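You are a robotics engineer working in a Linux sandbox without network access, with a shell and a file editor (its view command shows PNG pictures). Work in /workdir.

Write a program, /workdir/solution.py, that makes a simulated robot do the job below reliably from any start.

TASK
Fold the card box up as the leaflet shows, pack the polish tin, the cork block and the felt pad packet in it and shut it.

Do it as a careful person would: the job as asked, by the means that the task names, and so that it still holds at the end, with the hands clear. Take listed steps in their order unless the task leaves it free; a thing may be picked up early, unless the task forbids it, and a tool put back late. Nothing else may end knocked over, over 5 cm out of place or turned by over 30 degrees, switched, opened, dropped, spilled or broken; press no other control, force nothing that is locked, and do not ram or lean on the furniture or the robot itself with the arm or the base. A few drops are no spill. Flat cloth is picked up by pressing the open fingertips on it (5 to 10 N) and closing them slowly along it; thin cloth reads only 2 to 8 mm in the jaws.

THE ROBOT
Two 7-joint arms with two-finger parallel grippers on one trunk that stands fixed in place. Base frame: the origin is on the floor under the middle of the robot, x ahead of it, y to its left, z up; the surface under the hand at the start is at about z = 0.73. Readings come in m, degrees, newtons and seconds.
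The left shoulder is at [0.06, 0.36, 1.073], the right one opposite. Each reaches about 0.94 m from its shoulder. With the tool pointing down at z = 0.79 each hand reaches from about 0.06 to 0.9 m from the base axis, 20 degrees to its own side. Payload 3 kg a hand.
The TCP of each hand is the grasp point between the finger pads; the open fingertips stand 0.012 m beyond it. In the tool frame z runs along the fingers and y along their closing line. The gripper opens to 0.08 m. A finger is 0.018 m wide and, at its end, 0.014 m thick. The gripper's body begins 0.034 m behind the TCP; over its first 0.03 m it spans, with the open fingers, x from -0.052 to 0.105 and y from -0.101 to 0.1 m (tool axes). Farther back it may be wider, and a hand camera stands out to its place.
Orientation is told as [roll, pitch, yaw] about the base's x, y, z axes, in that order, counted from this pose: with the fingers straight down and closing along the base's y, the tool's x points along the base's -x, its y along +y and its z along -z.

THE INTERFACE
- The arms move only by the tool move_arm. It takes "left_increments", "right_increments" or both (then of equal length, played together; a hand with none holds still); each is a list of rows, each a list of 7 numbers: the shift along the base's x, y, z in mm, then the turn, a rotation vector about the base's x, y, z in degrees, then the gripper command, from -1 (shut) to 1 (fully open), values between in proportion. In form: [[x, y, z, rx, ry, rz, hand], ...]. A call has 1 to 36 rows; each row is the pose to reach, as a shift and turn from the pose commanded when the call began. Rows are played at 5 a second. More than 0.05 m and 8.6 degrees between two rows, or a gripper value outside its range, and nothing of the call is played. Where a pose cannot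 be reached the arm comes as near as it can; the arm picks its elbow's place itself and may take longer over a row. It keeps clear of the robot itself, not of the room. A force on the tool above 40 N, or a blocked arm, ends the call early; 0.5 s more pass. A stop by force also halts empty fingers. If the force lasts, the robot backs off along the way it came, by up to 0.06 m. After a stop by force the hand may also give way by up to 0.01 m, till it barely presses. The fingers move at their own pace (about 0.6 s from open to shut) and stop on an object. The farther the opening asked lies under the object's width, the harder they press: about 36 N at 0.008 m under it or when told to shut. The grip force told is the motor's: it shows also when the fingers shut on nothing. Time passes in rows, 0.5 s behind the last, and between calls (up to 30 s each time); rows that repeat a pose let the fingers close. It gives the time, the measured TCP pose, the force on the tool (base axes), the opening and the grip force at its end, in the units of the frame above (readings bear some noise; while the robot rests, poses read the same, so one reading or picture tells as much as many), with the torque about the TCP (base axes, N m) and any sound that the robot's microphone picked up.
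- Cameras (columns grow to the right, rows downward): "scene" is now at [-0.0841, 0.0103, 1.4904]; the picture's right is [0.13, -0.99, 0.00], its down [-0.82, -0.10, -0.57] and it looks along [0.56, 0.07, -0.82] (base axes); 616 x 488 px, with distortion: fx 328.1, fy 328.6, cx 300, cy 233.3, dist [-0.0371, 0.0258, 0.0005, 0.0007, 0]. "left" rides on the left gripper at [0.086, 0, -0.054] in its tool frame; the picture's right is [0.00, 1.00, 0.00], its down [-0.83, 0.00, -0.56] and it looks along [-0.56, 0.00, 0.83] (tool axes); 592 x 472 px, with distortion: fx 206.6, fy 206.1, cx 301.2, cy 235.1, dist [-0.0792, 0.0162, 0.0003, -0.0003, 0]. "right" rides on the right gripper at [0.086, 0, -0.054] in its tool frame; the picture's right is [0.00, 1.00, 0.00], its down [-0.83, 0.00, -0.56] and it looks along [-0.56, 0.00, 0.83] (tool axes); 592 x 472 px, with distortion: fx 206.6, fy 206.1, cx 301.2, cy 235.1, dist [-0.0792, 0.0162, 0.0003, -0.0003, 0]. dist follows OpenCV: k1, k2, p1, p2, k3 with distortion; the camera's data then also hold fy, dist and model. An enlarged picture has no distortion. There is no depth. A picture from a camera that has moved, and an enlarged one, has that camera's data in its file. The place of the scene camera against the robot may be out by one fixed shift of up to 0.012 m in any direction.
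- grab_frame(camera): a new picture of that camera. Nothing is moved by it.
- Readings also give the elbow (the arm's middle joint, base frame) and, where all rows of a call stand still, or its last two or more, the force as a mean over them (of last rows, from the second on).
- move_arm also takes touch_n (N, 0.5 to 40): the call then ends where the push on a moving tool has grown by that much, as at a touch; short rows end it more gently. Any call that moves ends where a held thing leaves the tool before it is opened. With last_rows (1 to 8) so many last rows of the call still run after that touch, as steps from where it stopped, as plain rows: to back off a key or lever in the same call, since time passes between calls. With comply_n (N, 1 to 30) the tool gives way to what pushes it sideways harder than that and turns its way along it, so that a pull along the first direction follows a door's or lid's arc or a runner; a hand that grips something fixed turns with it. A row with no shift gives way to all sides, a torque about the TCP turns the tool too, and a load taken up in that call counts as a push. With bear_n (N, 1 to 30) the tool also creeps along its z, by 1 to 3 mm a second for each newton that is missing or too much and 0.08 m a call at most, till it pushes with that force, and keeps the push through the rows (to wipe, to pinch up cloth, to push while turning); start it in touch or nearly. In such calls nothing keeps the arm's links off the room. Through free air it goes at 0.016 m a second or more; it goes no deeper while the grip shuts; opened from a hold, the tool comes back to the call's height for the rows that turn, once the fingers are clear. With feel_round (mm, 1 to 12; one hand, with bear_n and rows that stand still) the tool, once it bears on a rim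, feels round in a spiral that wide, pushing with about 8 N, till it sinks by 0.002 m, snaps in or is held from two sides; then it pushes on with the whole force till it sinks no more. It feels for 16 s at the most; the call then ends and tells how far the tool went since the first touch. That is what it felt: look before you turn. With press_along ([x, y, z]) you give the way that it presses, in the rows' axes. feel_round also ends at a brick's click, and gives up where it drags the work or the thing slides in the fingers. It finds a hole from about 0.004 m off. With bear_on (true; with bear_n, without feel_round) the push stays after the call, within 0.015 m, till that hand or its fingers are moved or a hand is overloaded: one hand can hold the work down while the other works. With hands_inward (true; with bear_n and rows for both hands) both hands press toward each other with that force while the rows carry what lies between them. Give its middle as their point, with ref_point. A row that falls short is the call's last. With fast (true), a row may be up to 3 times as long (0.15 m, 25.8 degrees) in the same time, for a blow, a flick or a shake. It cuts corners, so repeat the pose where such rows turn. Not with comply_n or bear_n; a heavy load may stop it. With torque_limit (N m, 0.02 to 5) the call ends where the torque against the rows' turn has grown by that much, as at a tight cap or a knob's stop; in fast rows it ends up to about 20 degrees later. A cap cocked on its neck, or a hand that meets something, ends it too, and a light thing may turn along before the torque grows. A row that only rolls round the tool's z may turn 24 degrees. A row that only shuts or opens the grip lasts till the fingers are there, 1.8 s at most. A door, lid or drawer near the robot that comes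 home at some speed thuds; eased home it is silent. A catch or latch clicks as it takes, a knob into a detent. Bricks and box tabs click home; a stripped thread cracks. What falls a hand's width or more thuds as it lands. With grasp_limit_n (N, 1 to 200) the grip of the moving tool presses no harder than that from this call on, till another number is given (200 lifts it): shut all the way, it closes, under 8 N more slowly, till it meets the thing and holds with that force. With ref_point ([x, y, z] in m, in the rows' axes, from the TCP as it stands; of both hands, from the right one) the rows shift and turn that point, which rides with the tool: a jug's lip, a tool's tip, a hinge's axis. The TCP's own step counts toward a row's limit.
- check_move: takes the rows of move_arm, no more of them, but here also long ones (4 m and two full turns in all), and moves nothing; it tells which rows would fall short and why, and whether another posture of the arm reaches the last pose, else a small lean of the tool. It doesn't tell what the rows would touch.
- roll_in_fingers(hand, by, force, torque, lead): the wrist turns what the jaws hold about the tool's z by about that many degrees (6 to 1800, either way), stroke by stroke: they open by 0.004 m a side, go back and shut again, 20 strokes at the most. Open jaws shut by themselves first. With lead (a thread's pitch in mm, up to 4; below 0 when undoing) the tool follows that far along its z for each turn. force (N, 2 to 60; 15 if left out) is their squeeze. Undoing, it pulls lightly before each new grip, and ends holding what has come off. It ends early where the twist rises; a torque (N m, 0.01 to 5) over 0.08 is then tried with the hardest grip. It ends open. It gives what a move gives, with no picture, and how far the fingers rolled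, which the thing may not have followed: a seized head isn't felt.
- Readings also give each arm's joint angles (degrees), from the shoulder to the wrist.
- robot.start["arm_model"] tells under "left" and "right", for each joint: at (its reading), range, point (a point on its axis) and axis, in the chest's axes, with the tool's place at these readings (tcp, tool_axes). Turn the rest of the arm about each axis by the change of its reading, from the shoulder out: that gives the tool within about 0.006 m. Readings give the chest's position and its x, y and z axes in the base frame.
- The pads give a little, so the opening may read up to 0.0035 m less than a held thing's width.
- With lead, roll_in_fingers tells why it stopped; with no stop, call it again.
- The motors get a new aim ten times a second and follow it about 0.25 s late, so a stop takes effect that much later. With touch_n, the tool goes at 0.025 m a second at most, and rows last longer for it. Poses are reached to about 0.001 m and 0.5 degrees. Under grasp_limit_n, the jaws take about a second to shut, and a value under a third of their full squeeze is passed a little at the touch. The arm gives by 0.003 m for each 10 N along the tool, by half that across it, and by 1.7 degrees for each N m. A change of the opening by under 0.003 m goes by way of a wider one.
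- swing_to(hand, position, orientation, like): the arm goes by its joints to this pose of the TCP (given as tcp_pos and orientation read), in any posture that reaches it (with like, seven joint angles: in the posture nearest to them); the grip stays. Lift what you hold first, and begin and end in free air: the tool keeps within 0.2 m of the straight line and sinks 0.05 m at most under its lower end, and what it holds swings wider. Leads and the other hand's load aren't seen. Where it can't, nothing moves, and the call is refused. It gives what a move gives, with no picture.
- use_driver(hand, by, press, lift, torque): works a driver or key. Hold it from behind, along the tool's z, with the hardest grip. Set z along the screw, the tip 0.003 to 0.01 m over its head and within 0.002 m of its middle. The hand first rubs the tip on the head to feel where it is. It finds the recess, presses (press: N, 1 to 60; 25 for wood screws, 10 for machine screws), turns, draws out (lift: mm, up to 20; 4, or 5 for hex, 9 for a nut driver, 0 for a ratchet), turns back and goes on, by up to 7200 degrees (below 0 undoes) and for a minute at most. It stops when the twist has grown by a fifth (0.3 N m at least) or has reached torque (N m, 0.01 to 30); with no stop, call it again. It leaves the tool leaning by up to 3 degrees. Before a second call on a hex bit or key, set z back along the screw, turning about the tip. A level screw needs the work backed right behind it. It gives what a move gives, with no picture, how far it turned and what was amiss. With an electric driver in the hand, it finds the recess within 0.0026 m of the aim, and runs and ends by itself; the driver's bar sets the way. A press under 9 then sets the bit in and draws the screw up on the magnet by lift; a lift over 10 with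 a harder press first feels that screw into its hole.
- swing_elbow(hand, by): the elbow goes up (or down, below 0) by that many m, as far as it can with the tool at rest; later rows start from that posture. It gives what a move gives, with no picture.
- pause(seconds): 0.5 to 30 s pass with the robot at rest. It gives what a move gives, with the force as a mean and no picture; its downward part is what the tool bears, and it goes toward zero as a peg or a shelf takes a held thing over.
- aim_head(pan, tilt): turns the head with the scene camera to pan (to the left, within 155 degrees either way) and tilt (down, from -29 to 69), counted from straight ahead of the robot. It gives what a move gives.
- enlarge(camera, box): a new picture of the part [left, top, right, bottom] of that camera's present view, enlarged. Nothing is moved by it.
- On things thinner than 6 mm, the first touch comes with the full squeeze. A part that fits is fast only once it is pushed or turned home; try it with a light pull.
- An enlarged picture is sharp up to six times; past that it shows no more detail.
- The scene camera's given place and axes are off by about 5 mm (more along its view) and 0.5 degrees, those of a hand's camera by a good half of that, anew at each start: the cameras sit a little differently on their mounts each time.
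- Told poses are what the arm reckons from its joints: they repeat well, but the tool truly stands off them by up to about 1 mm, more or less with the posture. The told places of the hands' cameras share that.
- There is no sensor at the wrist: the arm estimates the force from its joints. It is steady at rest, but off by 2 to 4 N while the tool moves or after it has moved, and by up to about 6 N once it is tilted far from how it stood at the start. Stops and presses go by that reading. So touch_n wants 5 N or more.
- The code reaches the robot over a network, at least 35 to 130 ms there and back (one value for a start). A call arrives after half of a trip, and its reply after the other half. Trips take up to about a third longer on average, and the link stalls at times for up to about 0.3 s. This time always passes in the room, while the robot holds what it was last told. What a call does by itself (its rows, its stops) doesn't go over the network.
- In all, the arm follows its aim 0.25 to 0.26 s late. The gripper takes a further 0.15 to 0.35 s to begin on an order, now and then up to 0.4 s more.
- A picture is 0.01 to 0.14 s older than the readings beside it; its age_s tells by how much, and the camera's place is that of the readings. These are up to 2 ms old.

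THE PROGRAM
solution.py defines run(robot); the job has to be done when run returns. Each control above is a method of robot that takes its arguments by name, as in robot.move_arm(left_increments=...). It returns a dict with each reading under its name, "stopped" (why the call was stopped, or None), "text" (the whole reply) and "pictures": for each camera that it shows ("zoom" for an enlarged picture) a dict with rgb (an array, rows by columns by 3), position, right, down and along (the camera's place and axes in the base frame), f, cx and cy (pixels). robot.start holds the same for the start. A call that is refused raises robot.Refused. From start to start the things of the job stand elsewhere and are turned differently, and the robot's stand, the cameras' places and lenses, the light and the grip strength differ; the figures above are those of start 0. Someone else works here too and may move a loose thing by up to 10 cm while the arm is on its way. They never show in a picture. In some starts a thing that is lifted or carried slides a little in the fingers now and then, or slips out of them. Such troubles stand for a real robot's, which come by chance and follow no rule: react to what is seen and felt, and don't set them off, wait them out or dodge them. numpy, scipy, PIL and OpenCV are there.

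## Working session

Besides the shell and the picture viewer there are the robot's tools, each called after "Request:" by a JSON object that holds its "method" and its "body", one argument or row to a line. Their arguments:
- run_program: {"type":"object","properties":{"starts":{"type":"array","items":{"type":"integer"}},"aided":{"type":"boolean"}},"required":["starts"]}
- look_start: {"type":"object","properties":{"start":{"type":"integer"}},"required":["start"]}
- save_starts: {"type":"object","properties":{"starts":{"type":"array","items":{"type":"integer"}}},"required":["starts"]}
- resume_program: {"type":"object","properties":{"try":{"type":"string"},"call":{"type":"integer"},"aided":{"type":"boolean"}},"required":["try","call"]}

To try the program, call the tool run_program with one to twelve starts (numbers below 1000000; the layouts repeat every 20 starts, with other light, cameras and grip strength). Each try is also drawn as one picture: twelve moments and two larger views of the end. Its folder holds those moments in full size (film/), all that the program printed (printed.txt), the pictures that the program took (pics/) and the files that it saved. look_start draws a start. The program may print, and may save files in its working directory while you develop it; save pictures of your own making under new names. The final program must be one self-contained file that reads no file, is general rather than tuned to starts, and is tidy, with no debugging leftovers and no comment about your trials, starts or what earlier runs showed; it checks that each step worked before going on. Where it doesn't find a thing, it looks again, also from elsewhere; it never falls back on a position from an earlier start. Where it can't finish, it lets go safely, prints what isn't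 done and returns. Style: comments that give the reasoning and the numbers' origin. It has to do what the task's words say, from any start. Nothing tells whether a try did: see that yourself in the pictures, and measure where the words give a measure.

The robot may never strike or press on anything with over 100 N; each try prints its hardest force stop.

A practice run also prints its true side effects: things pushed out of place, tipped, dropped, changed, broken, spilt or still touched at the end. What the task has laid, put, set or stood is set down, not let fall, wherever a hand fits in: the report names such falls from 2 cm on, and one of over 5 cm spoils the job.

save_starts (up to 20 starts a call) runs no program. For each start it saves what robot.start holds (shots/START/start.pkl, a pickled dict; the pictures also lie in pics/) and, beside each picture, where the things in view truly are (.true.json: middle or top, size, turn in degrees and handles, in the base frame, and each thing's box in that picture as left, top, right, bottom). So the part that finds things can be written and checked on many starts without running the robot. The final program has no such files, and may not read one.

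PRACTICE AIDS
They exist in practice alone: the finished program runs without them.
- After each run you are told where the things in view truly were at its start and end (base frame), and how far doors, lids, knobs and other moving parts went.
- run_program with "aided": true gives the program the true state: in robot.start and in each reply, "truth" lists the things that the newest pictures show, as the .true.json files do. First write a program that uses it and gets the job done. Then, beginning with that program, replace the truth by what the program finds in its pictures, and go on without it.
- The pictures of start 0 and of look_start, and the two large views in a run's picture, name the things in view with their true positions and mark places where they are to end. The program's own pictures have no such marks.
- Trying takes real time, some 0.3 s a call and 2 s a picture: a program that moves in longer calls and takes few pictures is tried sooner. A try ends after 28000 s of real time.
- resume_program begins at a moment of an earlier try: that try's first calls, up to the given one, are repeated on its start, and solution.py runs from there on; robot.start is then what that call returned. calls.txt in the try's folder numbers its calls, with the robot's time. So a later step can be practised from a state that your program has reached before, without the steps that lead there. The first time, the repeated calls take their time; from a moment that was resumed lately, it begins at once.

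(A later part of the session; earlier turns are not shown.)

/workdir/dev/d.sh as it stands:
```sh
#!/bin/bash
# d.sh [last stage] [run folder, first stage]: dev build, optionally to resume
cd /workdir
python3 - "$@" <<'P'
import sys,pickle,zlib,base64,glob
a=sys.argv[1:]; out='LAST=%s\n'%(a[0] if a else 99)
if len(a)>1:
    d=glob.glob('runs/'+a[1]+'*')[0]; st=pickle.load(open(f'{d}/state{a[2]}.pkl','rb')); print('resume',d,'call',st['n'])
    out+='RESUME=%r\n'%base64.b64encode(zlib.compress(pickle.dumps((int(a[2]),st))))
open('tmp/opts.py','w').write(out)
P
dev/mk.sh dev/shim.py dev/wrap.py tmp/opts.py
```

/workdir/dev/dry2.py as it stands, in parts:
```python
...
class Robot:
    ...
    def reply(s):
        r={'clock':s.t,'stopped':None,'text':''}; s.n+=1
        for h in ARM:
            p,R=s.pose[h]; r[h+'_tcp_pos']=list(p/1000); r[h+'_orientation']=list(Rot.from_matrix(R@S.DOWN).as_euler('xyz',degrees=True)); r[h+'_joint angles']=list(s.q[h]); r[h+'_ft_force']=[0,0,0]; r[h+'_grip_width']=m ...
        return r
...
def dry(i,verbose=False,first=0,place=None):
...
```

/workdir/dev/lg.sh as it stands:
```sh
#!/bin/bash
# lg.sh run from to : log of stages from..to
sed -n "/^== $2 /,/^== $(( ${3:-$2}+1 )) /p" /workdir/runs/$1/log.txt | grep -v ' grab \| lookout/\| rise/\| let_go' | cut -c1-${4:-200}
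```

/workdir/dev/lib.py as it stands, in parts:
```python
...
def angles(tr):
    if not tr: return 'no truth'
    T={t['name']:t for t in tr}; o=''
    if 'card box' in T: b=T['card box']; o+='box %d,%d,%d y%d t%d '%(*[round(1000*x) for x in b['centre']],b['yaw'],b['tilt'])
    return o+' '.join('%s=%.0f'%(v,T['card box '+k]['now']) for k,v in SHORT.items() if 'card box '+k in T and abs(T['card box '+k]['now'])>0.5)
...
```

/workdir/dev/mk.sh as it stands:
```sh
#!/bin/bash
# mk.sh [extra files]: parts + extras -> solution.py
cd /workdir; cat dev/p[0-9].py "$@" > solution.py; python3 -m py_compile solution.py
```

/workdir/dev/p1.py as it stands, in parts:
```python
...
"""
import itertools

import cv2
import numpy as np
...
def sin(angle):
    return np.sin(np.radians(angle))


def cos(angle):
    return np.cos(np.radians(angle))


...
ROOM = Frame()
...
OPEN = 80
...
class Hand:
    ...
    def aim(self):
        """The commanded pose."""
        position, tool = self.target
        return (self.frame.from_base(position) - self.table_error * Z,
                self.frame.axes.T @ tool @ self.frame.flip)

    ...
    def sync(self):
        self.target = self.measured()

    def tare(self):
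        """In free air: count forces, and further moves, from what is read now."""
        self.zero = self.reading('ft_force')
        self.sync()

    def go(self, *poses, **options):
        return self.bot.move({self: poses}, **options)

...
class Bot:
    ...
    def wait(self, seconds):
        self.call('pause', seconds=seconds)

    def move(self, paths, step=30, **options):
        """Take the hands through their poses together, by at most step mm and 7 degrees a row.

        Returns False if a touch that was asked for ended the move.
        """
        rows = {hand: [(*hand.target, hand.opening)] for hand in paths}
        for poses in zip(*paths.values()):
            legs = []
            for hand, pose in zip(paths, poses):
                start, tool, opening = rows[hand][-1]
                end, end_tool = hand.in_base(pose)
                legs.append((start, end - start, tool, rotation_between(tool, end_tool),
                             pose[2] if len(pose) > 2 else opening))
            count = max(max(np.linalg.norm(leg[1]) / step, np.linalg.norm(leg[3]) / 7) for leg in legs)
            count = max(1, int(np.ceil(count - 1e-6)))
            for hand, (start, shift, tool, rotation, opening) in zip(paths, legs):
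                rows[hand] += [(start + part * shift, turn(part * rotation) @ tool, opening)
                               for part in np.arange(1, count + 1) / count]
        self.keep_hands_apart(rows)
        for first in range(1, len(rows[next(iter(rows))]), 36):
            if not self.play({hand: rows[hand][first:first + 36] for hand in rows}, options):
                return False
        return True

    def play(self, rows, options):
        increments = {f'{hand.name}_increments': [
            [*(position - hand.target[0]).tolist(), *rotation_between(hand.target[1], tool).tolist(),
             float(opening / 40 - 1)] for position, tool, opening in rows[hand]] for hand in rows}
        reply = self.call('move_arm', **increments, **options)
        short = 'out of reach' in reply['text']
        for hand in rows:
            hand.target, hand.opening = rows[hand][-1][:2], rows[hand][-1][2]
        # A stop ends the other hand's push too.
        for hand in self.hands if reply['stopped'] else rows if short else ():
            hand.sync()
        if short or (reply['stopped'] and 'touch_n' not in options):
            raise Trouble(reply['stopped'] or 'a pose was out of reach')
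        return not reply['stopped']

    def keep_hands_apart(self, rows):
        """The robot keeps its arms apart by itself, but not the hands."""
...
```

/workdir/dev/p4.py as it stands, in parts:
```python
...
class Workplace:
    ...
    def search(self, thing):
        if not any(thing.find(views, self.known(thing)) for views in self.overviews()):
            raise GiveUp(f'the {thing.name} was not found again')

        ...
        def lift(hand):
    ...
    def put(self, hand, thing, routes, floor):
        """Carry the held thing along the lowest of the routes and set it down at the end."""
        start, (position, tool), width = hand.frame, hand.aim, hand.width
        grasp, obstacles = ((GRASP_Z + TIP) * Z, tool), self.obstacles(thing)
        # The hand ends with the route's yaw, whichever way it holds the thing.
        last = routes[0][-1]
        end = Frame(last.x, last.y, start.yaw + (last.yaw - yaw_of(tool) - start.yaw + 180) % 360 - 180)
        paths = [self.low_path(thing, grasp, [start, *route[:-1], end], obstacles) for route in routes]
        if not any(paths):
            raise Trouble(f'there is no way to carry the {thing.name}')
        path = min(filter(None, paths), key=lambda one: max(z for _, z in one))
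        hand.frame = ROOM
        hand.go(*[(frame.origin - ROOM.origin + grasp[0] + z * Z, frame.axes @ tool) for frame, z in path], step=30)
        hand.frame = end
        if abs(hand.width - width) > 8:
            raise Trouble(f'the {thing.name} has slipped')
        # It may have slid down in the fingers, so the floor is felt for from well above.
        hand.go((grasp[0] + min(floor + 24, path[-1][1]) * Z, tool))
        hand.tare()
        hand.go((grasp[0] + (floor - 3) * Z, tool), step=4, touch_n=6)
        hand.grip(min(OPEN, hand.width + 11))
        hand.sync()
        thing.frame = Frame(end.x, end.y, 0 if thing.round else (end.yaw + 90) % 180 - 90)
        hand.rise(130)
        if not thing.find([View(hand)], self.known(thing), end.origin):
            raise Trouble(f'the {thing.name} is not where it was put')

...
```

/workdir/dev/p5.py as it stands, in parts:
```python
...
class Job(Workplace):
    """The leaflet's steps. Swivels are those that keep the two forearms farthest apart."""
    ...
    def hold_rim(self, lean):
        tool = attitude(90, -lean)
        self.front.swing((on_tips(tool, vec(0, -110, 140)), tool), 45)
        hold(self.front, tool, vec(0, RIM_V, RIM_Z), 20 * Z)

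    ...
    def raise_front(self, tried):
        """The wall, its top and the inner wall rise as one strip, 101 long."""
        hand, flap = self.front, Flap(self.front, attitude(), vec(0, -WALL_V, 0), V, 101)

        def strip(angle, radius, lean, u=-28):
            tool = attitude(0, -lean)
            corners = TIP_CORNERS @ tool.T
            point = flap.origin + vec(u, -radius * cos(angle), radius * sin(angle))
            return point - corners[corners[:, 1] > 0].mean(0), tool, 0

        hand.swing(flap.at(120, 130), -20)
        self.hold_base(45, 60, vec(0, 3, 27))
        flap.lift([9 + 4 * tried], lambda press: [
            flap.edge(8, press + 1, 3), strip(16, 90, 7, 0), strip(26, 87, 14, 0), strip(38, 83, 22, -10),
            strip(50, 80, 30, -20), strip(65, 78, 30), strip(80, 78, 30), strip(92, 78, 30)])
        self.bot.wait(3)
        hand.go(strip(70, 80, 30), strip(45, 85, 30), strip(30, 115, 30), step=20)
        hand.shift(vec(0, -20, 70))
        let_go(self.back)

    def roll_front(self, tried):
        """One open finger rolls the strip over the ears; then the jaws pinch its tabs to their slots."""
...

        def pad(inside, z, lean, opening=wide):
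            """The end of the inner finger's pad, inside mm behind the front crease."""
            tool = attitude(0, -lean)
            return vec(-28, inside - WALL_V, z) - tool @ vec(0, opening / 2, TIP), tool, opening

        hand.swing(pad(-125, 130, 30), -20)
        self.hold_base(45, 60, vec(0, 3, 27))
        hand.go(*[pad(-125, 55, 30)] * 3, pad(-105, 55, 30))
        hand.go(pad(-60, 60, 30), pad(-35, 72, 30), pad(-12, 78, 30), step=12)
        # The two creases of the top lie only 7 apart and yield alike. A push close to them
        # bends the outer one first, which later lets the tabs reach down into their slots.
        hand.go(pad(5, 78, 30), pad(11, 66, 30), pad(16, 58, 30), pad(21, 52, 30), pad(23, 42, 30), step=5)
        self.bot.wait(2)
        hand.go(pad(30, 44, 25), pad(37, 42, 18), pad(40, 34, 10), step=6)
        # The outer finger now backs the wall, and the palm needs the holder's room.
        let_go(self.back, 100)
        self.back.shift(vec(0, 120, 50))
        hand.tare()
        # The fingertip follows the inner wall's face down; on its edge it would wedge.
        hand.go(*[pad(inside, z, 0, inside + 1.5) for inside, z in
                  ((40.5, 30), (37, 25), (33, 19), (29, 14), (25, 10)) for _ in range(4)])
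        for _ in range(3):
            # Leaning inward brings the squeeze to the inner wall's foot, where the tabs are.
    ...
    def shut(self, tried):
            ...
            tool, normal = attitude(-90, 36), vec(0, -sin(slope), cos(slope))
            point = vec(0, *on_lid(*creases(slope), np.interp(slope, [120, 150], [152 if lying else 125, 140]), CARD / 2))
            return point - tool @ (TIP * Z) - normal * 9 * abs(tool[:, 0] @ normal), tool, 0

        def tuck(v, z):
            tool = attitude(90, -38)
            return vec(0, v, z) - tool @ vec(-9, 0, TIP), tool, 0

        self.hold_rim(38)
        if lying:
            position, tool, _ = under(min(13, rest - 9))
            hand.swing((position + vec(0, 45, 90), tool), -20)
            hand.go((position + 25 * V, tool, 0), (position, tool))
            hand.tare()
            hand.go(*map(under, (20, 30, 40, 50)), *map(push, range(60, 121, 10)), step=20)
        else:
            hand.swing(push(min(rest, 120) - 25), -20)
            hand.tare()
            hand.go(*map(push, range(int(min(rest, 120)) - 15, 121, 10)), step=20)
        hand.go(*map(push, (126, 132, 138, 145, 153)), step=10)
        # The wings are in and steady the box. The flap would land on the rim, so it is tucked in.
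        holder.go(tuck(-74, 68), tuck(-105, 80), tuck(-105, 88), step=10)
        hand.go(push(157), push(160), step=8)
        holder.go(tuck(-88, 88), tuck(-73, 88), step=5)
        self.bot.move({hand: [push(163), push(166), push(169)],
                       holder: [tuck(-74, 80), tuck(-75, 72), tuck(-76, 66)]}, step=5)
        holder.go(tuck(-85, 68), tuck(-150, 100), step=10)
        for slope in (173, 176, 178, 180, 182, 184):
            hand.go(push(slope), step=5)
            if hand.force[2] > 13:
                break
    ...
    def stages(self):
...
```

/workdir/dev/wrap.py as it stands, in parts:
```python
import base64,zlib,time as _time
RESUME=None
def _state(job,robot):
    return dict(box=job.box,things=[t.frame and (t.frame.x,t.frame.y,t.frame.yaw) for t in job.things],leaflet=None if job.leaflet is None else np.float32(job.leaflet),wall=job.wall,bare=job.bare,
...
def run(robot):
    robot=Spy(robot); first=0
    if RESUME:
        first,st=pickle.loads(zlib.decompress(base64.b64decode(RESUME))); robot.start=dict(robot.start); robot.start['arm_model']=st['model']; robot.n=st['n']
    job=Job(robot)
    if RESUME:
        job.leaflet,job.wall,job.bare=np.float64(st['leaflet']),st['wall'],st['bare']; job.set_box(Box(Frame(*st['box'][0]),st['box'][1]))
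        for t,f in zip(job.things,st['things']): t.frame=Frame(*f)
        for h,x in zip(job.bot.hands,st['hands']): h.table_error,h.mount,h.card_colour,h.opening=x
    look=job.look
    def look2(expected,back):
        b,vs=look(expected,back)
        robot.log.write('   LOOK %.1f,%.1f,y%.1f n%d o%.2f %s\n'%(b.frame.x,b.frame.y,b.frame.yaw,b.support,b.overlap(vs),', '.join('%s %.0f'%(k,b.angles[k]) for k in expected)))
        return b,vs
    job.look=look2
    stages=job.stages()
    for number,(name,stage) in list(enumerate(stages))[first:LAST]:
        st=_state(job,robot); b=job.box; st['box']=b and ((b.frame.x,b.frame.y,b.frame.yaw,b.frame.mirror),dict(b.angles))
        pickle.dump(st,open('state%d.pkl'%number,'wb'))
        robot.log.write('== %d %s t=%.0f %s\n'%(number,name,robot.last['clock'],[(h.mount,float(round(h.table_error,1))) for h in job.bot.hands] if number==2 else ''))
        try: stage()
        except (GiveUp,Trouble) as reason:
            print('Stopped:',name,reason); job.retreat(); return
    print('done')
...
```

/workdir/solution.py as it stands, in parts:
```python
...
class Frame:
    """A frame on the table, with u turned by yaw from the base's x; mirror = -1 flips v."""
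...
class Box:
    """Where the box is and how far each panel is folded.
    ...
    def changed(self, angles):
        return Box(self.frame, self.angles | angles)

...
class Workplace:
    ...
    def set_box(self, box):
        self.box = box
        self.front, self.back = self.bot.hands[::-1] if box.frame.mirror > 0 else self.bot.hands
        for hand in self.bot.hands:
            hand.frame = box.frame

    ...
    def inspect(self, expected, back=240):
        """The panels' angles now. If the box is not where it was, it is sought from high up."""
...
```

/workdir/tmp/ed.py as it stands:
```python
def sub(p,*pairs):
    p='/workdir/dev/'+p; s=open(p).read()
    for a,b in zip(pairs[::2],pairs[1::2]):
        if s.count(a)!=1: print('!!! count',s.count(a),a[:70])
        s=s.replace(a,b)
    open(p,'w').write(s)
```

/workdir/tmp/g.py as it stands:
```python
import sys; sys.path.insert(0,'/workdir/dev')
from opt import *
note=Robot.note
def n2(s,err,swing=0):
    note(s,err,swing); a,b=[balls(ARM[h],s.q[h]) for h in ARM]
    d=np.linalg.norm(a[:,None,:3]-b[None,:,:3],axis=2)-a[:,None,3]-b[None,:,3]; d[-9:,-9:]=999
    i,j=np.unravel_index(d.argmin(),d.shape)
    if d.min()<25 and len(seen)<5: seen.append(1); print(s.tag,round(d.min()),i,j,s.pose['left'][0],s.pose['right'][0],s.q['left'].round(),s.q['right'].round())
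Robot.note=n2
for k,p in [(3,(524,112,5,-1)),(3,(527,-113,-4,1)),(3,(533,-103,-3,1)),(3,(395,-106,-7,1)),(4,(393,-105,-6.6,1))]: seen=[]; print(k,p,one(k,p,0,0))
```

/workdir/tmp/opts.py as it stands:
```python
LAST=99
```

```bash
cd /workdir; dev/lg.sh 037_start14 5 5 220 | head -70; cat dev/dry2.py | head -120
```

```text
== 5 the front wall t=251 
169 swin raise_front/front_wall R(545,-335,142.2) F 0,0,0|-1,1,2  
170 swin hold_base/raise_front L(580,-57,145.7) F 0,1,0|-2,1,1  
171  hold/hold_base L(580,-58,24.6) F 0,1,0|-2,1,1  
172  hold/hold_base L(580,-59,16.6) F -3,3,15|-3,0,0  
173  bear/hold L(580,-59,15.7) F -5,4,21|-3,0,1  
174  bear/hold L(580,-59,15.4) F -1,3,24|-2,2,1  
175  bear/hold L(580,-59,15.4) F -2,4,27|-2,2,1  
176  lift/raise_front R(544,-324,21.5) F -2,4,27|-2,1,2  
177  press_edge/lift R(545,-320,13.4) F -2,4,27|-2,1,0  
178  press_edge/lift R(544,-316,13.7) F -2,5,26|1,-8,2  
179  lift/raise_front R(543,-299,64.3) F -1,5,27|-2,-5,1  iw=13 wt=15 fw=18
180  lift/raise_front R(544,-325,14.8) F -2,5,27|-1,2,1  iw=-1 wt=-1 fw=2
181  lift/raise_front R(512,-219,83.0) F -1,5,26|-3,-1,2  iw=12 wt=21 fw=80 Lfe=88 Rs=84 Rfe=88
182 paus raise_front/front_wall L(580,-59,15.4) R(512,-219,83.0) F -1,5,26|-3,0,2  
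183  raise_front R(516,-321,62.0) F 0,6,28|-2,3,-1  iw=6 wt=11 fw=43 Lfe=86 Rfe=84
184  raise_front R(518,-341,130.8) F -1,5,28|-2,2,-1  
   LOOK 533.9,-108.3,y1.8 n241 o1.00 front wall 40, wall top 19
191 swin roll_front/front_wall R(514,-350,130.3) F 0,1,0|-2,2,-1  
192 swin hold_base/roll_front L(578,-57,145.7) F 1,1,-1|-2,1,0  
193  hold/hold_base L(577,-57,24.7) F 1,0,0|-2,2,-1  
194  hold/hold_base L(578,-57,16.4) F -2,4,16|-2,1,-1  box=535,-110,y2,t0
195  bear/hold L(578,-57,15.8) F -5,5,22|-2,1,0  
196  bear/hold L(578,-57,15.7) F -1,2,23|-2,1,0  
197  bear/hold L(578,-57,15.4) F -2,4,25|-2,2,0  
198  roll_front R(512,-331,55.7) F -2,4,24|-3,0,-2  
199  roll_front R(510,-237,78.9) F -1,4,24|-2,0,-3  iw=7 wt=13 fw=84 Lfe=89 Rfe=89
200  roll_front R(509,-203,48.2) F -1,3,24|-5,-4,13  wt=76 fw=91 Lfe=96 iw=26 Rs=88 Rfe=98 Ls=87
201 paus roll_front/front_wall L(578,-58,15.5) R(508,-201,44.1) F 0,4,25|-2,1,6  wt=88 Lfe=92 fw=89 iw=22 Rs=89 Rfe=92 Ls=89
202  roll_front R(508,-185,44.9) F -2,3,25|-2,-5,5  iw=21 wt=91 Lfe=90 fw=90 Rfe=91
205  roll_front L(570,63,149.7) F -1,-1,-1|-1,0,2  box=534,-108,y2,t0 wt=94 Rfe=90
206  roll_front R(508,-187,27.4) F 0,-1,0|-2,2,2  STOP row 16 (right hand): the held thing left the tool box=535,-108,y2,t0 iw=51 wt=98
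209  grip/lift R(509,-187,27.3) F -1,0,0|-2,2,0  box=536,-114,y2,t0 iw=42 Lfe=89 fw=87 wt=88 Rfe=89
212  grip/lift R(508,-187,55.3) F 0,0,1|-2,2,0  box=534,-108,y1,t0 iw=25 Lfe=87 wt=57 fw=57 Rfe=86 Ls=89 Rs=88 bw=0 lid=0
215 swin rest/part L(379,330,320.1) F 0,0,0|-2,2,0  
217 swin rest/part R(380,-330,319.9) F 0,0,0|-2,2,2  
   LOOK 533.9,-106.0,y1.2 n426 o1.00 front wall 50, wall top 77, inner wall 1
222 swin roll_front/front_wall R(512,-348,130.0) F 1,1,0|-3,3,0  
223 swin hold_base/roll_front L(578,-55,145.4) F -1,0,-1|-3,1,-1  
224  hold/hold_base L(578,-55,25.2) F 0,2,1|-3,1,-1  
225  hold/hold_base L(579,-55,16.3) F -4,3,16|-3,2,-1  box=535,-108,y1,t0
226  bear/hold L(579,-56,15.9) F -3,6,21|-3,3,0  
227  bear/hold L(579,-56,15.5) F -4,7,25|-3,3,0  
228  roll_front R(510,-328,55.5) F -3,6,24|-3,2,0  
229  roll_front R(508,-234,78.6) F -3,6,24|-1,1,-2  
230  roll_front R(509,-215,60.6) F 0,1,5|-4,-3,3  STOP row 14 (right hand): F passed its limit at 46 N (the readings are from after the stop) box=537,-107,y1,t0 iw=18 wt=95 Lfe=86 fw=40
233  grip/lift R(509,-214,60.3) F -1,0,0|-3,0,-1  box=537,-102,y1,t0 wt=87 fw=47 Rs=87
235  grip/lift R(509,-213,71.9) F 0,0,-1|-3,1,-2  box=537,-100,y1,t0 iw=15 wt=59 fw=52
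238 swin rest/part L(380,330,319.7) F 1,-1,0|-4,2,-2  
240 swin rest/part R(380,-330,320.5) F 0,0,0|-2,1,1  
   LOOK 536.9,-111.7,y0.9 n328 o0.99 front wall 65, wall top 76, inner wall -7
245 swin roll_front/front_wall R(512,-353,130.6) F 0,0,1|-2,4,-2  
246 swin hold_base/roll_front L(581,-61,145.4) F 0,1,0|-2,1,-1  
247  hold/hold_base L(581,-61,25.0) F -1,1,0|-3,2,-1  
248  hold/hold_base L(582,-61,16.4) F -3,4,17|-2,3,-1  
249  bear/hold L(582,-61,15.9) F -5,6,22|-2,3,-1  
250  bear/hold L(582,-61,15.8) F -1,5,24|-2,3,-1  
251  bear/hold L(582,-61,15.6) F -2,4,25|-3,2,-1  
252  roll_front R(512,-333,55.7) F -2,3,23|-3,1,-2  
253  roll_front R(510,-240,78.7) F -1,4,24|-1,1,-2  
254  roll_front R(510,-206,50.2) F 0,2,23|-9,-1,22  wt=84 iw=32 fw=59 Lfe=90 Rs=90 Ls=90
255 paus roll_front/front_wall L(582,-62,15.7) R(510,-205,50.1) F 0,2,23|-9,-1,21  Lfe=94
256  roll_front R(512,-194,55.4) F 2,1,4|-3,2,4  STOP row 6 (right hand): F passed its limit at 40 N (the readings are from after the stop) box=538,-101,y1,t0 iw=28 fw=68 Lfe=97
259  grip/lift R(512,-193,54.7) F 0,1,-1|-4,1,1  box=538,-97,y1,t0 wt=85 iw=25 fw=69 Lfe=88 Rs=89
261  grip/lift R(512,-193,66.5) F 0,0,-1|-3,2,-1  box=538,-92,y1,t0 wt=75 iw=20
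264 swin rest/part L(379,330,319.5) F 0,1,-1|-2,1,0  
266 swin rest/part R(380,-330,320.2) F 0,0,0|-2,0,-1  
   LOOK 537.9,-100.9,y0.7 n312 o0.99 front wall 61, wall top 77, inner wall -6
272 swin rest/part L(380,330,320.1) F 0,0,0|-2,2,0  
274 swin rest/part R(380,-330,320.8) F 0,0,0|-2,2,0  
# kinematic dry run of the whole program: min-norm IK, fake forces, fake vision
import sys,inspect; sys.path.insert(0,'/workdir/dev')
from vt import *
from scipy.spatial.transform import Rotation as Rot
SYM="opt" in sys.argv[0] or "g.py" in sys.argv[0]; ST=pickle.load(open('/workdir/shots/18/start.pkl','rb'))
ARM={h:S.Arm(h,ST) for h in('left','right')}
def ikstep(a,q,p,R,n=4):
    q=q.copy()
    for i in range(n):
        t,Q,P,A=a.forward(q); e=np.r_[(p-t)/1000,np.radians(S.rotation_between(Q,R))]
        J=np.vstack([np.cross(A,t-P).T/1000,A.T]); dq=J.T@np.linalg.solve(J@J.T+1e-5*np.eye(6),e)
        q=np.clip(q+np.degrees(dq)*min(1,.3/max(1e-9,abs(dq).max())),a.range[:,0],a.range[:,1])
        if abs(dq).max()<1e-3: break
    return q,np.linalg.norm(a.forward(q)[0]-p)
def balls(a,q):
    t,R,_,_=a.forward(q); z=R[:,2]
    return np.vstack([a.balls(q),np.c_[np.linspace(t-z*72-R[:,1]*72,t-z*72+R[:,1]*72,6),[37]*6],[[*(t+R@[88,0,-66]),24],[*(t+R@[55,0,-88]),18],[*(t+R@[-38,0,-65]),20]]])
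class Robot:
    class Refused(Exception): pass
    def __init__(s):
        s.q={h:ARM[h].rest.copy() for h in ARM}; s.t=0; s.log=[]; s.pose={h:ARM[h].forward(s.q[h])[:2] for h in ARM}; s.w={h:80 for h in ARM}; s.held=0; s.n=0; s.start=dict(ST); s.start.update(s.reply()); s.job=None
    def reply(s):
        r={'clock':s.t,'stopped':None,'text':''}; s.n+=1
        for h in ARM:
            p,R=s.pose[h]; r[h+'_tcp_pos']=list(p/1000); r[h+'_orientation']=list(Rot.from_matrix(R@S.DOWN).as_euler('xyz',degrees=True)); r[h+'_joint angles']=list(s.q[h]); r[h+'_ft_force']=[0,0,0]; r[h+'_grip_width']=max(s.w[h],s.held)/1000
        return r
    def note(s,err,swing=0):
        B={h:balls(ARM[h],s.q[h]) for h in ARM}; a,b=B['left'],B['right']
        d=np.linalg.norm(a[:,None,:3]-b[None,:,:3],axis=2)-a[:,None,3]-b[None,:,3]; d[-9:,-9:]=999
        both=np.vstack([a,b]); lf=99; bx=99
        if s.job and s.job.leaflet is not None:
            if not hasattr(s,'tree'): s.tree=S.cKDTree(s.job.leaflet)
            lf=min((s.tree.query(x[:-9,:3])[0]-x[:-9,3]).min() for x in(a,b))
            for h in ARM:
                t,R=ARM[h].forward(s.q[h])[:2]; P=S.hand_points(t,R,s.w[h])[::4]; lf=min(lf,s.tree.query(P,distance_upper_bound=60)[0].min())
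                if swing==h:
                    if s.bt[0] is not s.job.box: s.bt=(s.job.box,S.cKDTree(s.job.box.points()))
                    bx=min(bx,s.bt[1].query(P,distance_upper_bound=99)[0].min())
        if swing:
            P=[S.hand_points(*ARM[h].forward(s.q[h])[:2],s.w[h])[::2] for h in ARM]; d[-1,-1]=S.cKDTree(P[0]).query(P[1],distance_upper_bound=99)[0].min()
        s.log.append((s.tag,d.min(),-(abs(both[:,1])+both[:,3]).max() if SYM else -(a[:,1]+a[:,3]).max(),min(ARM[h].slack(s.q[h]) for h in ARM),-err,lf,bx))
    bt=(None,)
    def settag(s):
        f=[x.function for x in inspect.stack(0) if x.filename.endswith('prog.py') and x.function not in('call','play','move','go','shift','run','<lambda>','act','step','rise','swing','hold','lift','press_edge','push_over','let_go','check','move_thing','<listcomp>','<genexpr>','feel_level','grip','is_locked','front_wall','back_wall','ear','make_room','lid_rims')]
        s.tag=s.stage+':'+'/'.join(f[::-1][:3])
    def move_arm(s,**k):
        s.settag(); W={h:k[h+'_increments'] for h in ARM if h+'_increments' in k}; P0=dict(s.pose); n=len(next(iter(W.values())))
        for i in range(n):
            e=0
            for h in W:
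                r=W[h][i]; s.pose[h]=(P0[h][0]+r[:3],S.turn(r[3:6])@P0[h][1]); s.q[h],e1=ikstep(ARM[h],s.q[h],*s.pose[h]); e=max(e,e1); s.w[h]=(r[6]+1)*40
            if i%3==0 or i==n-1: s.note(e)
        s.t+=n/5+.6; return s.reply()
    def swing_to(s,hand,position,orientation,like):
        s.settag(); s.tag+='*'; q0=s.q[hand]; q1=np.array(like); s.pose[hand]=(np.array(position)*1000,Rot.from_euler('xyz',orientation,degrees=True).as_matrix()@S.DOWN)
        for t in np.linspace(0,1,7)[1:]: s.q[hand]=q0+(q1-q0)*t; s.note(0,hand)
        s.t+=2; return s.reply()
    def pause(s,seconds): s.t+=seconds; return s.reply()|{'text':'heard: click'}
    def table(s):
        out={}
        for t,*x in s.log: out.setdefault(t,[]).append(x)
        return {t:np.min(x,0) for t,x in out.items()}
def force(h):
    fr=inspect.stack(0)[1]; L=fr.frame.f_locals
    if fr.function in('lift','press_edge'): return -10*L['self'].inward
    return np.array(L['load']) if np.ndim(L.get('load')) else S.vec(0,0,25 if fr.function=='push_over' else 0)
def dry(i,verbose=False,first=0,place=None):
    R=Replay('032_start%d'%i); vs=R.views(); r=Robot(); job=S.Job(r); r.job=job
    box=S.find_box(vs); S.learn_colours(vs,box); job.leaflet=S.find_leaflet(vs); job.wall=S.find_wall(vs)
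    [t.find(vs,[job.leaflet]) for t in job.things]
    share,seen=S.table_map(vs,lambda v:v.table()|v.card()); job.bare=(cv2.erode(np.uint8((share>.7)&seen),np.ones((15,15)))>0)&(S.MAP[...,0]>=min([t.frame.x for t in job.things]+[box.frame.x-60]))
    job.set_box(box); keep=(S.View,S.Thing.find,S.find_box,S.Box.fitted,S.Hand.force)
    def find(t,*a,**k): fr=inspect.stack(0)[1]; r.held=t.size[1 if fr.frame.f_locals['yaw']%180==0 else 0] if fr.function=='take' else 0; return True
    def fitted(b,*a,**k): b.support=999; return b
    def look(expected,back=240): job.lookout(job.back,back); job.lookout(job.front,-130); job.set_box(job.box.changed(expected)); return job.box.angles
    S.View=lambda h:None; S.Thing.find=find; S.find_box=lambda v:job.box; S.Box.fitted=fitted; job.inspect=look; S.Hand.force=property(force)
    r.stage='s'; next(job.overviews()); before=[t.frame for t in job.things]
    try:
        for k,(name,stage) in enumerate(job.stages()):
            r.stage='%d'%k
            if k==0: continue
            if k==1 and place: job.set_box(S.Box(S.Frame(*place))); job.leaflet=job.leaflet+[2000,0,0]; del r.tree; continue
            if place and 'packing' in name: continue
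            stage()
            if k==1: print(i,'goal',job.box.frame.origin[:2],'wall',job.wall,*['%s %d,%d>%d,%d'%(t.name[:4],b.x,b.y,t.frame.x,t.frame.y) for t,b in zip(job.things,before) if b is not t.frame])
    except (S.GiveUp,S.Trouble) as e: print('  FAILED',name,e)
    S.View,S.Thing.find,S.find_box,S.Box.fitted,S.Hand.force=keep
    print('  t %.0f calls %d ymax %.0f'%(r.t,r.n,-min(l[2] for l in r.log)))
    for t,x in r.table().items():
        if verbose or x[0]<16 or -x[1]>(570 if place else job.wall-15) or x[2]<4 or x[3]<-2 or x[4]<8 or x[5]<15: print('   ',t,'gap %.0f ymax %.0f slack %.0f err %.0f leaf %.0f box %.0f'%(x[0],-x[1],x[2],-x[3],x[4],x[5]))
if __name__=='__main__':
    for a in eval(sys.argv[1]):
        if isinstance(a,tuple): print(a); dry(0,len(sys.argv)>2,place=a)
        else: dry(a,len(sys.argv)>2)
```

```bash
cd /workdir; cat > tmp/e9.py <<'E'
import sys; sys.path.insert(0,'tmp')
from ed import sub
sub('p1.py',
"import itertools\n","import itertools\nimport re\n",
"""    def move(self, paths, step=30, **options):""","""    def move(self, paths, step=30, carry=False, **options):""",
"""            if not self.play({hand: rows[hand][first:first + 36] for hand in rows}, options):""",
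"""            if not self.play({hand: rows[hand][first:first + 36] for hand in rows}, carry, options):""",
"""    def play(self, rows, options):""","""    def play(self, rows, carry, options):""",
"""            hand.sync()
        if short or""","""            hand.sync()
        if not carry and 'left the tool' in (reply['stopped'] or ''):
            # Card that slides in the jaws passes for a lost thing: go on from that row.
            row = re.search(r'row (\\d+)', reply['stopped'])
            return self.play({hand: rows[hand][int(row[1]) - 1 if row else -1:] for hand in rows}, carry, options)
        if short or""")
sub('p4.py',
"""        hand.go(*[(frame.origin - ROOM.origin + grasp[0] + z * Z, frame.axes @ tool) for frame, z in path], step=30)
""","""        hand.go(*[(frame.origin - ROOM.origin + grasp[0] + z * Z, frame.axes @ tool) for frame, z in path], carry=True)
""",
"""        hand.go((grasp[0] + min(floor + 24, path[-1][1]) * Z, tool))
        hand.tare()
        hand.go((grasp[0] + (floor - 3) * Z, tool), step=4, touch_n=6)
""","""        hand.go((grasp[0] + min(floor + 24, path[-1][1]) * Z, tool), carry=True)
        hand.tare()
        hand.go((grasp[0] + (floor - 3) * Z, tool), carry=True, step=4, touch_n=6)
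""")
sub('p5.py',
"""        hand.go(*[pad(-125, 55, 30)] * 3, pad(-105, 55, 30))
        hand.go(pad(-60, 60, 30), pad(-35, 72, 30), pad(-12, 78, 30), step=12)
        # The two creases of the top lie only 7 apart and yield alike. A push close to them
        # bends the outer one first, which later lets the tabs reach down into their slots.
        hand.go(pad(5, 78, 30), pad(11, 66, 30), pad(16, 58, 30), pad(21, 52, 30), pad(23, 42, 30), step=5)
        self.bot.wait(2)
        hand.go(pad(30, 44, 25), pad(37, 42, 18), pad(40, 34, 10), step=6)
""","""        if self.box.angles['wall top'] + self.box.angles['inner wall'] < 50:
            hand.go(*[pad(-125, 55, 30)] * 3, pad(-105, 55, 30))
            hand.go(pad(-60, 60, 30), pad(-35, 72, 30), pad(-12, 78, 30), step=12)
            # The two creases of the top lie only 7 apart and yield alike. A push close to them
            # bends the outer one first, which later lets the tabs reach down into their slots.
            hand.go(pad(5, 78, 30), pad(11, 66, 30), pad(16, 58, 30), pad(21, 52, 30), pad(23, 42, 30), step=5)
            self.bot.wait(2)
            hand.go(pad(30, 44, 25), pad(37, 42, 18), pad(40, 34, 10), step=6)
        else:
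            # It has sprung out of the jaws, curled. The outer finger stands it up and stays behind it.
            hand.go(*[pad(15, 130, 30, OPEN)] * 4, pad(15, 76, 30, OPEN))
            hand.go(pad(67, 76, 30, OPEN), step=8)
            hand.go(*[pad(inside, 36 + (inside + 2.3) * sin(30) / cos(30), 30, (inside + 2.3) / cos(30))
                      for inside in (56, 45, 34) for _ in range(4)])
            hand.go(pad(35, 54, 30), pad(37, 42, 18), pad(40, 34, 10), step=6)
""",
"flap.lift([9 + 4 * tried]","flap.lift([11 + 3 * tried]",
"        self.hold_rim(38)\n","        self.hold_rim(46)    # leaning far, or the flap's tip catches on the hand\n",
"""        holder.go(tuck(-74, 68), tuck(-105, 80), tuck(-105, 88), step=10)
""","""        holder.go((holder.aim[0] + 10 * Z, holder.aim[1]), tuck(-112, 76), tuck(-112, 88), step=10)
""")
E
python3 tmp/e9.py; sed -n 218,224p runs/037_start14/calls.txt | cut -c1-150; grep -n "shut" runs/037_start0/log.txt | cut -c1-200; cat dev/vt.py | head -30
```

```text
218 342.4 s swing_to
219 345.1 s swing_to
220 345.2 s grab_frame
221 345.3 s grab_frame
222 348.9 s swing_to
223 352.4 s swing_to
224 353.9 s move_arm
344:== 13 shutting the lid t=581 
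345:322 swin hold_rim/shut R(399,-213,155.3) F 2,1,1|-3,0,-1  
348:325 swin shut L(410,250,116.6) F 1,-1,2|-4,0,18  box=402,-103,y-1,t0 poli=439,-98,743,y136,t0
349:326  shut L(410,205,26.2) F 2,1,1|-5,0,19  
350:327  shut L(403,-75,193.3) F 3,1,0|-5,1,19  felt=372,-62,743,y-2,t0 iw=85 lid=30
351:328  shut L(401,-128,124.9) F 2,2,2|-4,1,17  cork=369,-129,742,y-2,t0 felt=372,-63,743,y-2,t0 fl=70 lid=63
352:329  shut R(400,-222,93.0) F 3,0,3|-2,1,-2  cork=370,-129,742,y-2,t0 lid=62 fw=89
353:330  shut L(401,-134,110.9) F 1,-1,2|-3,1,-2  poli=439,-99,743,y136,t0 cork=369,-129,742,y-2,t0 lid=69
354:331  shut R(400,-191,92.6) F 2,2,3|-2,-4,-2  poli=439,-98,743,y136,t0 cork=370,-129,742,y-2,t0 fl=107
355:332  shut L(401,-140,92.2) R(400,-194,70.9) F 2,3,2|-2,-3,-2  box=402,-102,y-1,t0 cork=369,-129,742,y-2,t0 felt=372,-62,743,y-2,t0 fl=109 lid=79
356:333  shut R(398,-267,105.7) F 1,1,2|-2,2,-1  box=402,-103,y-1,t0 cork=370,-129,742,y-2,t0 felt=372,-63,743,y-2,t0 fl=94 lid=80
357:334  shut L(401,-142,82.4) F 3,1,3|-2,2,0  lid=84 fl=93
358:335  shut L(401,-144,74.8) F 1,0,2|-2,2,0  poli=439,-99,743,y136,t0 cork=369,-130,742,y-2,t0 lid=87 fl=92
359:336  shut L(401,-143,70.8) F 2,1,2|-2,2,0  lid=89 fl=90
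360:337  shut L(401,-144,66.2) F 1,0,2|-2,1,0  lid=91 fl=89
361:338  shut L(401,-144,63.7) F 0,0,7|-2,1,0  lid=94 fl=86
362:339  shut L(401,-144,61.2) F 1,0,13|-2,1,-1  fl=85
363:340 paus shut L(401,-144,61.0) R(398,-267,105.6) F 2,0,12|-2,1,-1  cork=370,-130,742,y-2,t0
364:341  shut L(400,-144,76.3) F 2,0,0|-2,1,0  
365:342  shut L(403,-44,176.2) F 2,0,0|-3,0,0  bw=88 Lbe=89 Rbe=89
366:343 paus is_shut L(403,-44,176.4) R(398,-267,105.6) F 1,0,2|-3,0,0  
# offline helpers: load the parts, fake a robot from a saved start
import sys,pickle,json,glob,time,numpy as np,cv2,types
np.set_printoptions(precision=1,suppress=True,linewidth=200)
src=''.join(open(f).read() for f in sorted(glob.glob('/workdir/dev/p[0-9].py')))
open('/workdir/tmp/prog.py','w').write(src); sys.path.insert(0,'/workdir/tmp')
import prog as S
def truth(i):
    T={}
    for c in ('scene','left','right'):
        for t in json.load(open(f'/workdir/shots/{i%20}/pics/000_{c}.true.json'))['things']: T[t['name']]=t
    return T
def shot(i):
    d=pickle.load(open(f'/workdir/shots/{i}/start.pkl','rb'))
    bot=S.Bot(types.SimpleNamespace(start=d))
    return bot,[S.View(h,d['pictures'][h.name]) for h in bot.hands]
def draw(v,box=None,sc=1):
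    im=v.rgb.clip(0,255).astype('u1')[...,::-1].copy(); im[~v.clear]//=2
    im=cv2.resize(im,None,fx=sc,fy=sc,interpolation=cv2.INTER_CUBIC)
    if box is not None:
        pn,pt,n,px=box.edges(v,3)
        for p in v.project(box.place(S.RIM_PANEL,S.RIM_POINT+[0,0,3])): cv2.circle(im,tuple(np.int32((p+.5)*sc)),0,(255,0,0),-1)
        for p in px: cv2.circle(im,tuple(np.int32((p+.5)*sc)),1 if sc>1 else 0,(0,0,255),-1)
    return im
def mont(ims,cols,sc=1,out='/workdir/tmp/m.png'):
    ims=[cv2.resize(i,None,fx=sc,fy=sc,interpolation=cv2.INTER_AREA) for i in ims]
    while len(ims)%cols: ims.append(ims[0]*0)
    cv2.imwrite(out,np.vstack([np.hstack(ims[i:i+cols]) for i in range(0,len(ims),cols)]))
class Replay:
    """views of a run folder"""
    def __init__(s,d):
```

```bash
cd /workdir; cat > tmp/e10.py <<'E'
import sys; sys.path.insert(0,'tmp')
from ed import sub
sub('p5.py',"        if self.box.angles['wall top'] + self.box.angles['inner wall'] < 50:","        if not tried or self.box.angles['wall top'] + self.box.angles['inner wall'] < 50:")
sub('wrap.py',"    stages=job.stages()\n","    stages=job.stages()\n    if HOOK: return HOOK(job,robot)\n","RESUME=None\n","RESUME=HOOK=None\n")
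E
python3 tmp/e10.py
cat > tmp/dry3.py <<'E'
import sys; sys.path.insert(0,'/workdir/dev')
from dry2 import *
old=S.Job.roll_front
def rf(self,tried):
    self.set_box(self.box.changed({'wall top':77})); return old(self,1)
S.Job.roll_front=rf
for a in [(530,-110,0,1),(400,-110,0,1),(460,110,0,-1)]: print(a); dry(0,place=a)
E
python3 tmp/dry3.py
cat > tmp/hook.py <<'E'
def HOOK(job,robot):
    robot.n=221
    job.set_box(Box(Frame(533.9,-106.0,1.2,1),job.box.angles|{'front wall':50,'wall top':77,'inner wall':1}))
    job.roll_front(1)
    print(job.inspect({'front wall': 90, 'wall top': 90, 'inner wall': 90}), job.bot.clicks)
E
dev/d.sh 99 037_start14 5; cat tmp/hook.py >> solution.py
```

```text
(530, -110, 0, 1)
  t 428 calls 203 ymax 518
    8:wing* gap 79 ymax 472 slack 26 err -0 leaf 2052 box 1
    8:lid_flap* gap 93 ymax 473 slack 27 err -0 leaf 2090 box 8
(400, -110, 0, 1)
  t 428 calls 203 ymax 553
    4:ears gap 43 ymax 480 slack 3 err 0 leaf 2093 box 99
    8:wing* gap 63 ymax 520 slack 5 err -0 leaf 2180 box 1
    8:wing gap 13 ymax 470 slack 4 err 0 leaf 2086 box 99
    8:lid_flap* gap 65 ymax 472 slack 7 err -0 leaf 2219 box 8
    8:lid_flap gap 2 ymax 553 slack 14 err 0 leaf 2212 box 99
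(460, 110, 0, -1)
  t 428 calls 203 ymax 543
    8:wing* gap 78 ymax 473 slack 14 err -0 leaf 2112 box 1
    8:lid_flap* gap 85 ymax 473 slack 16 err -0 leaf 2155 box 9
resume runs/037_start14 call 168
```

Request:
{"method": "resume_program", "body": {
  "try": "037_start14",
  "call": 221,
  "aided": true
}}

```text
start 14: the program ran to its end; ended at 401 s after 30 calls; force stops 0; side effects: none; picture: runs/038_start14/film.png
truly, at the start (base frame, m): card box middle [0.585, -0.096, 0.731], turned 18.0 degrees; polish tin middle [0.547, -0.355, 0.74], turned 42.0 degrees; card box inside top [0.585, -0.095, 0.733], turned 18.0 degrees; cork block middle [0.601, -0.5, 0.739], turned 160.0 degrees; felt pad packet middle [0.622, 0.309, 0.74], turned 10.0 degrees; card box inner wall middle [0.638, -0.258, 0.731], turned to 0.0 degrees (shut 90.0, open 0.0); card box left front ear middle [0.516, -0.242, 0.731], turned to -0.0 degrees (shut 90.0, open 0.0); card box wall top middle [0.629, -0.233, 0.731], turned to -0.0 degrees (shut 90.0, open 0.0); card box front wall middle [0.621, -0.207, 0.731], turned to -0.0 degrees (shut 90.0, open 0.0); card box back wall middle [0.55, 0.014, 0.731], turned to -0.0 degrees (shut 90.0, open 0.0); card box right back ear middle [0.655, 0.047, 0.731], turned to 0.0 degrees (shut 90.0, open 0.0); card box lid middle [0.516, 0.119, 0.731], turned to -0.0 degrees (shut 90.0, open 0.0); card box right lid wing middle [0.611, 0.153, 0.731], turned to 0.0 degrees (shut 90.0, open 0.0); card box left back ear middle [0.445, -0.021, 0.731], turned to 0.0 degrees (shut 90.0, open 0.0); card box right side middle [0.691, -0.062, 0.731], turned to 0.0 degrees (shut 90.0, open 0.0); card box left lid wing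 middle [0.419, 0.091, 0.731], turned to 0.0 degrees (shut 90.0, open 0.0)
truly, at the end (base frame, m): card box middle [0.533, -0.106, 0.732], turned 1.0 degrees; polish tin middle [0.668, -0.399, 0.74], turned 42.0 degrees; card box inside top [0.533, -0.104, 0.733], turned 1.0 degrees; cork block middle [0.601, -0.5, 0.739], turned 160.0 degrees; felt pad packet middle [0.639, 0.4, 0.74], turned -1.0 degrees; card box wall top middle [0.535, -0.194, 0.78], turned to 81.8 degrees (shut 90.0, open 0.0); card box front wall middle [0.535, -0.198, 0.756], turned to 89.5 degrees (shut 90.0, open 0.0); card box inner wall middle [0.535, -0.191, 0.757], turned to 97.2 degrees (shut 90.0, open 0.0); card box lid middle [0.527, 0.12, 0.731], turned to 0.0 degrees (shut 90.0, open 0.0); card box lid flap middle [0.525, 0.226, 0.732], turned to 0.1 degrees (shut 90.0, open 0.0); card box right lid wing middle [0.628, 0.126, 0.732], turned to 0.1 degrees (shut 90.0, open 0.0); card box left lid wing middle [0.427, 0.121, 0.732], turned to 0.1 degrees (shut 90.0, open 0.0); card box back wall middle [0.53, 0.01, 0.732], turned to -0.0 degrees (shut 90.0, open 0.0); card box right side middle [0.62, -0.104, 0.756], turned to 89.4 degrees (shut 90.0, open 0.0); card box left side middle [0.446, -0.108, 0.756], turned to 89.6 degrees (shut 90.0, open 0.0); card box right back ear middle [0.628, 0.009, 0.755], turned to -25.1 degrees (shut 90.0, open 0.0)
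truly, parts that move: card box inner wall turns from 90 (shut) to 0 (open) degrees: 0 at the start, -0.9 to 104.3 on the way, 97.2 at the end; card box left front ear turns from 90 (shut) to 0 (open) degrees: -0 at the start, -63 to 149.4 on the way, 89.6 at the end; card box wall top turns from 90 (shut) to 0 (open) degrees: -0 at the start, -1.3 to 97.8 on the way, 81.8 at the end; card box front wall turns from 90 (shut) to 0 (open) degrees: -0 at the start, -0 to 90.8 on the way, 89.5 at the end; card box back wall turns from 90 (shut) to 0 (open) degrees: -0 at the start, -0.2 to 1.5 on the way, -0 at the end; card box right back ear turns from 90 (shut) to 0 (open) degrees: 0 at the start, -57 to 0.2 on the way, -25.1 at the end; card box lid turns from 90 (shut) to 0 (open) degrees: -0 at the start, -0.3 to 1.5 on the way, 0 at the end; card box right lid wing turns from 90 (shut) to 0 (open) degrees: 0 at the start, 0 to 0.1 on the way, 0.1 at the end
{'base': 0.0, 'front wall': np.float64(87.8170905337523), 'wall top': np.float64(98.11643103590814), 'inner wall': np.float64(91.60740165067315), 'back wall': 0.0, 'lid': 0.0, 'flap': 0.0, 'far side': np.float64(88.50535250222362), 'far front ear': np.float64(82.9578338243623), 'far back ear': np.float64(-26.23695768613739), 'far wing': 0.0, 'far tab': 0.0, 'near side': np.float64(90.52812409188026), 'near front ear': np.float64(83.3398294419674), 'near back ear': np.float64(-31.617444239268192), 'near wing': 0.0, 'near tab': 0.0} 2
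```

```bash
cd /workdir; dev/d.sh; cp solution.py tmp/sol039.py
```

```text
(no output)
```

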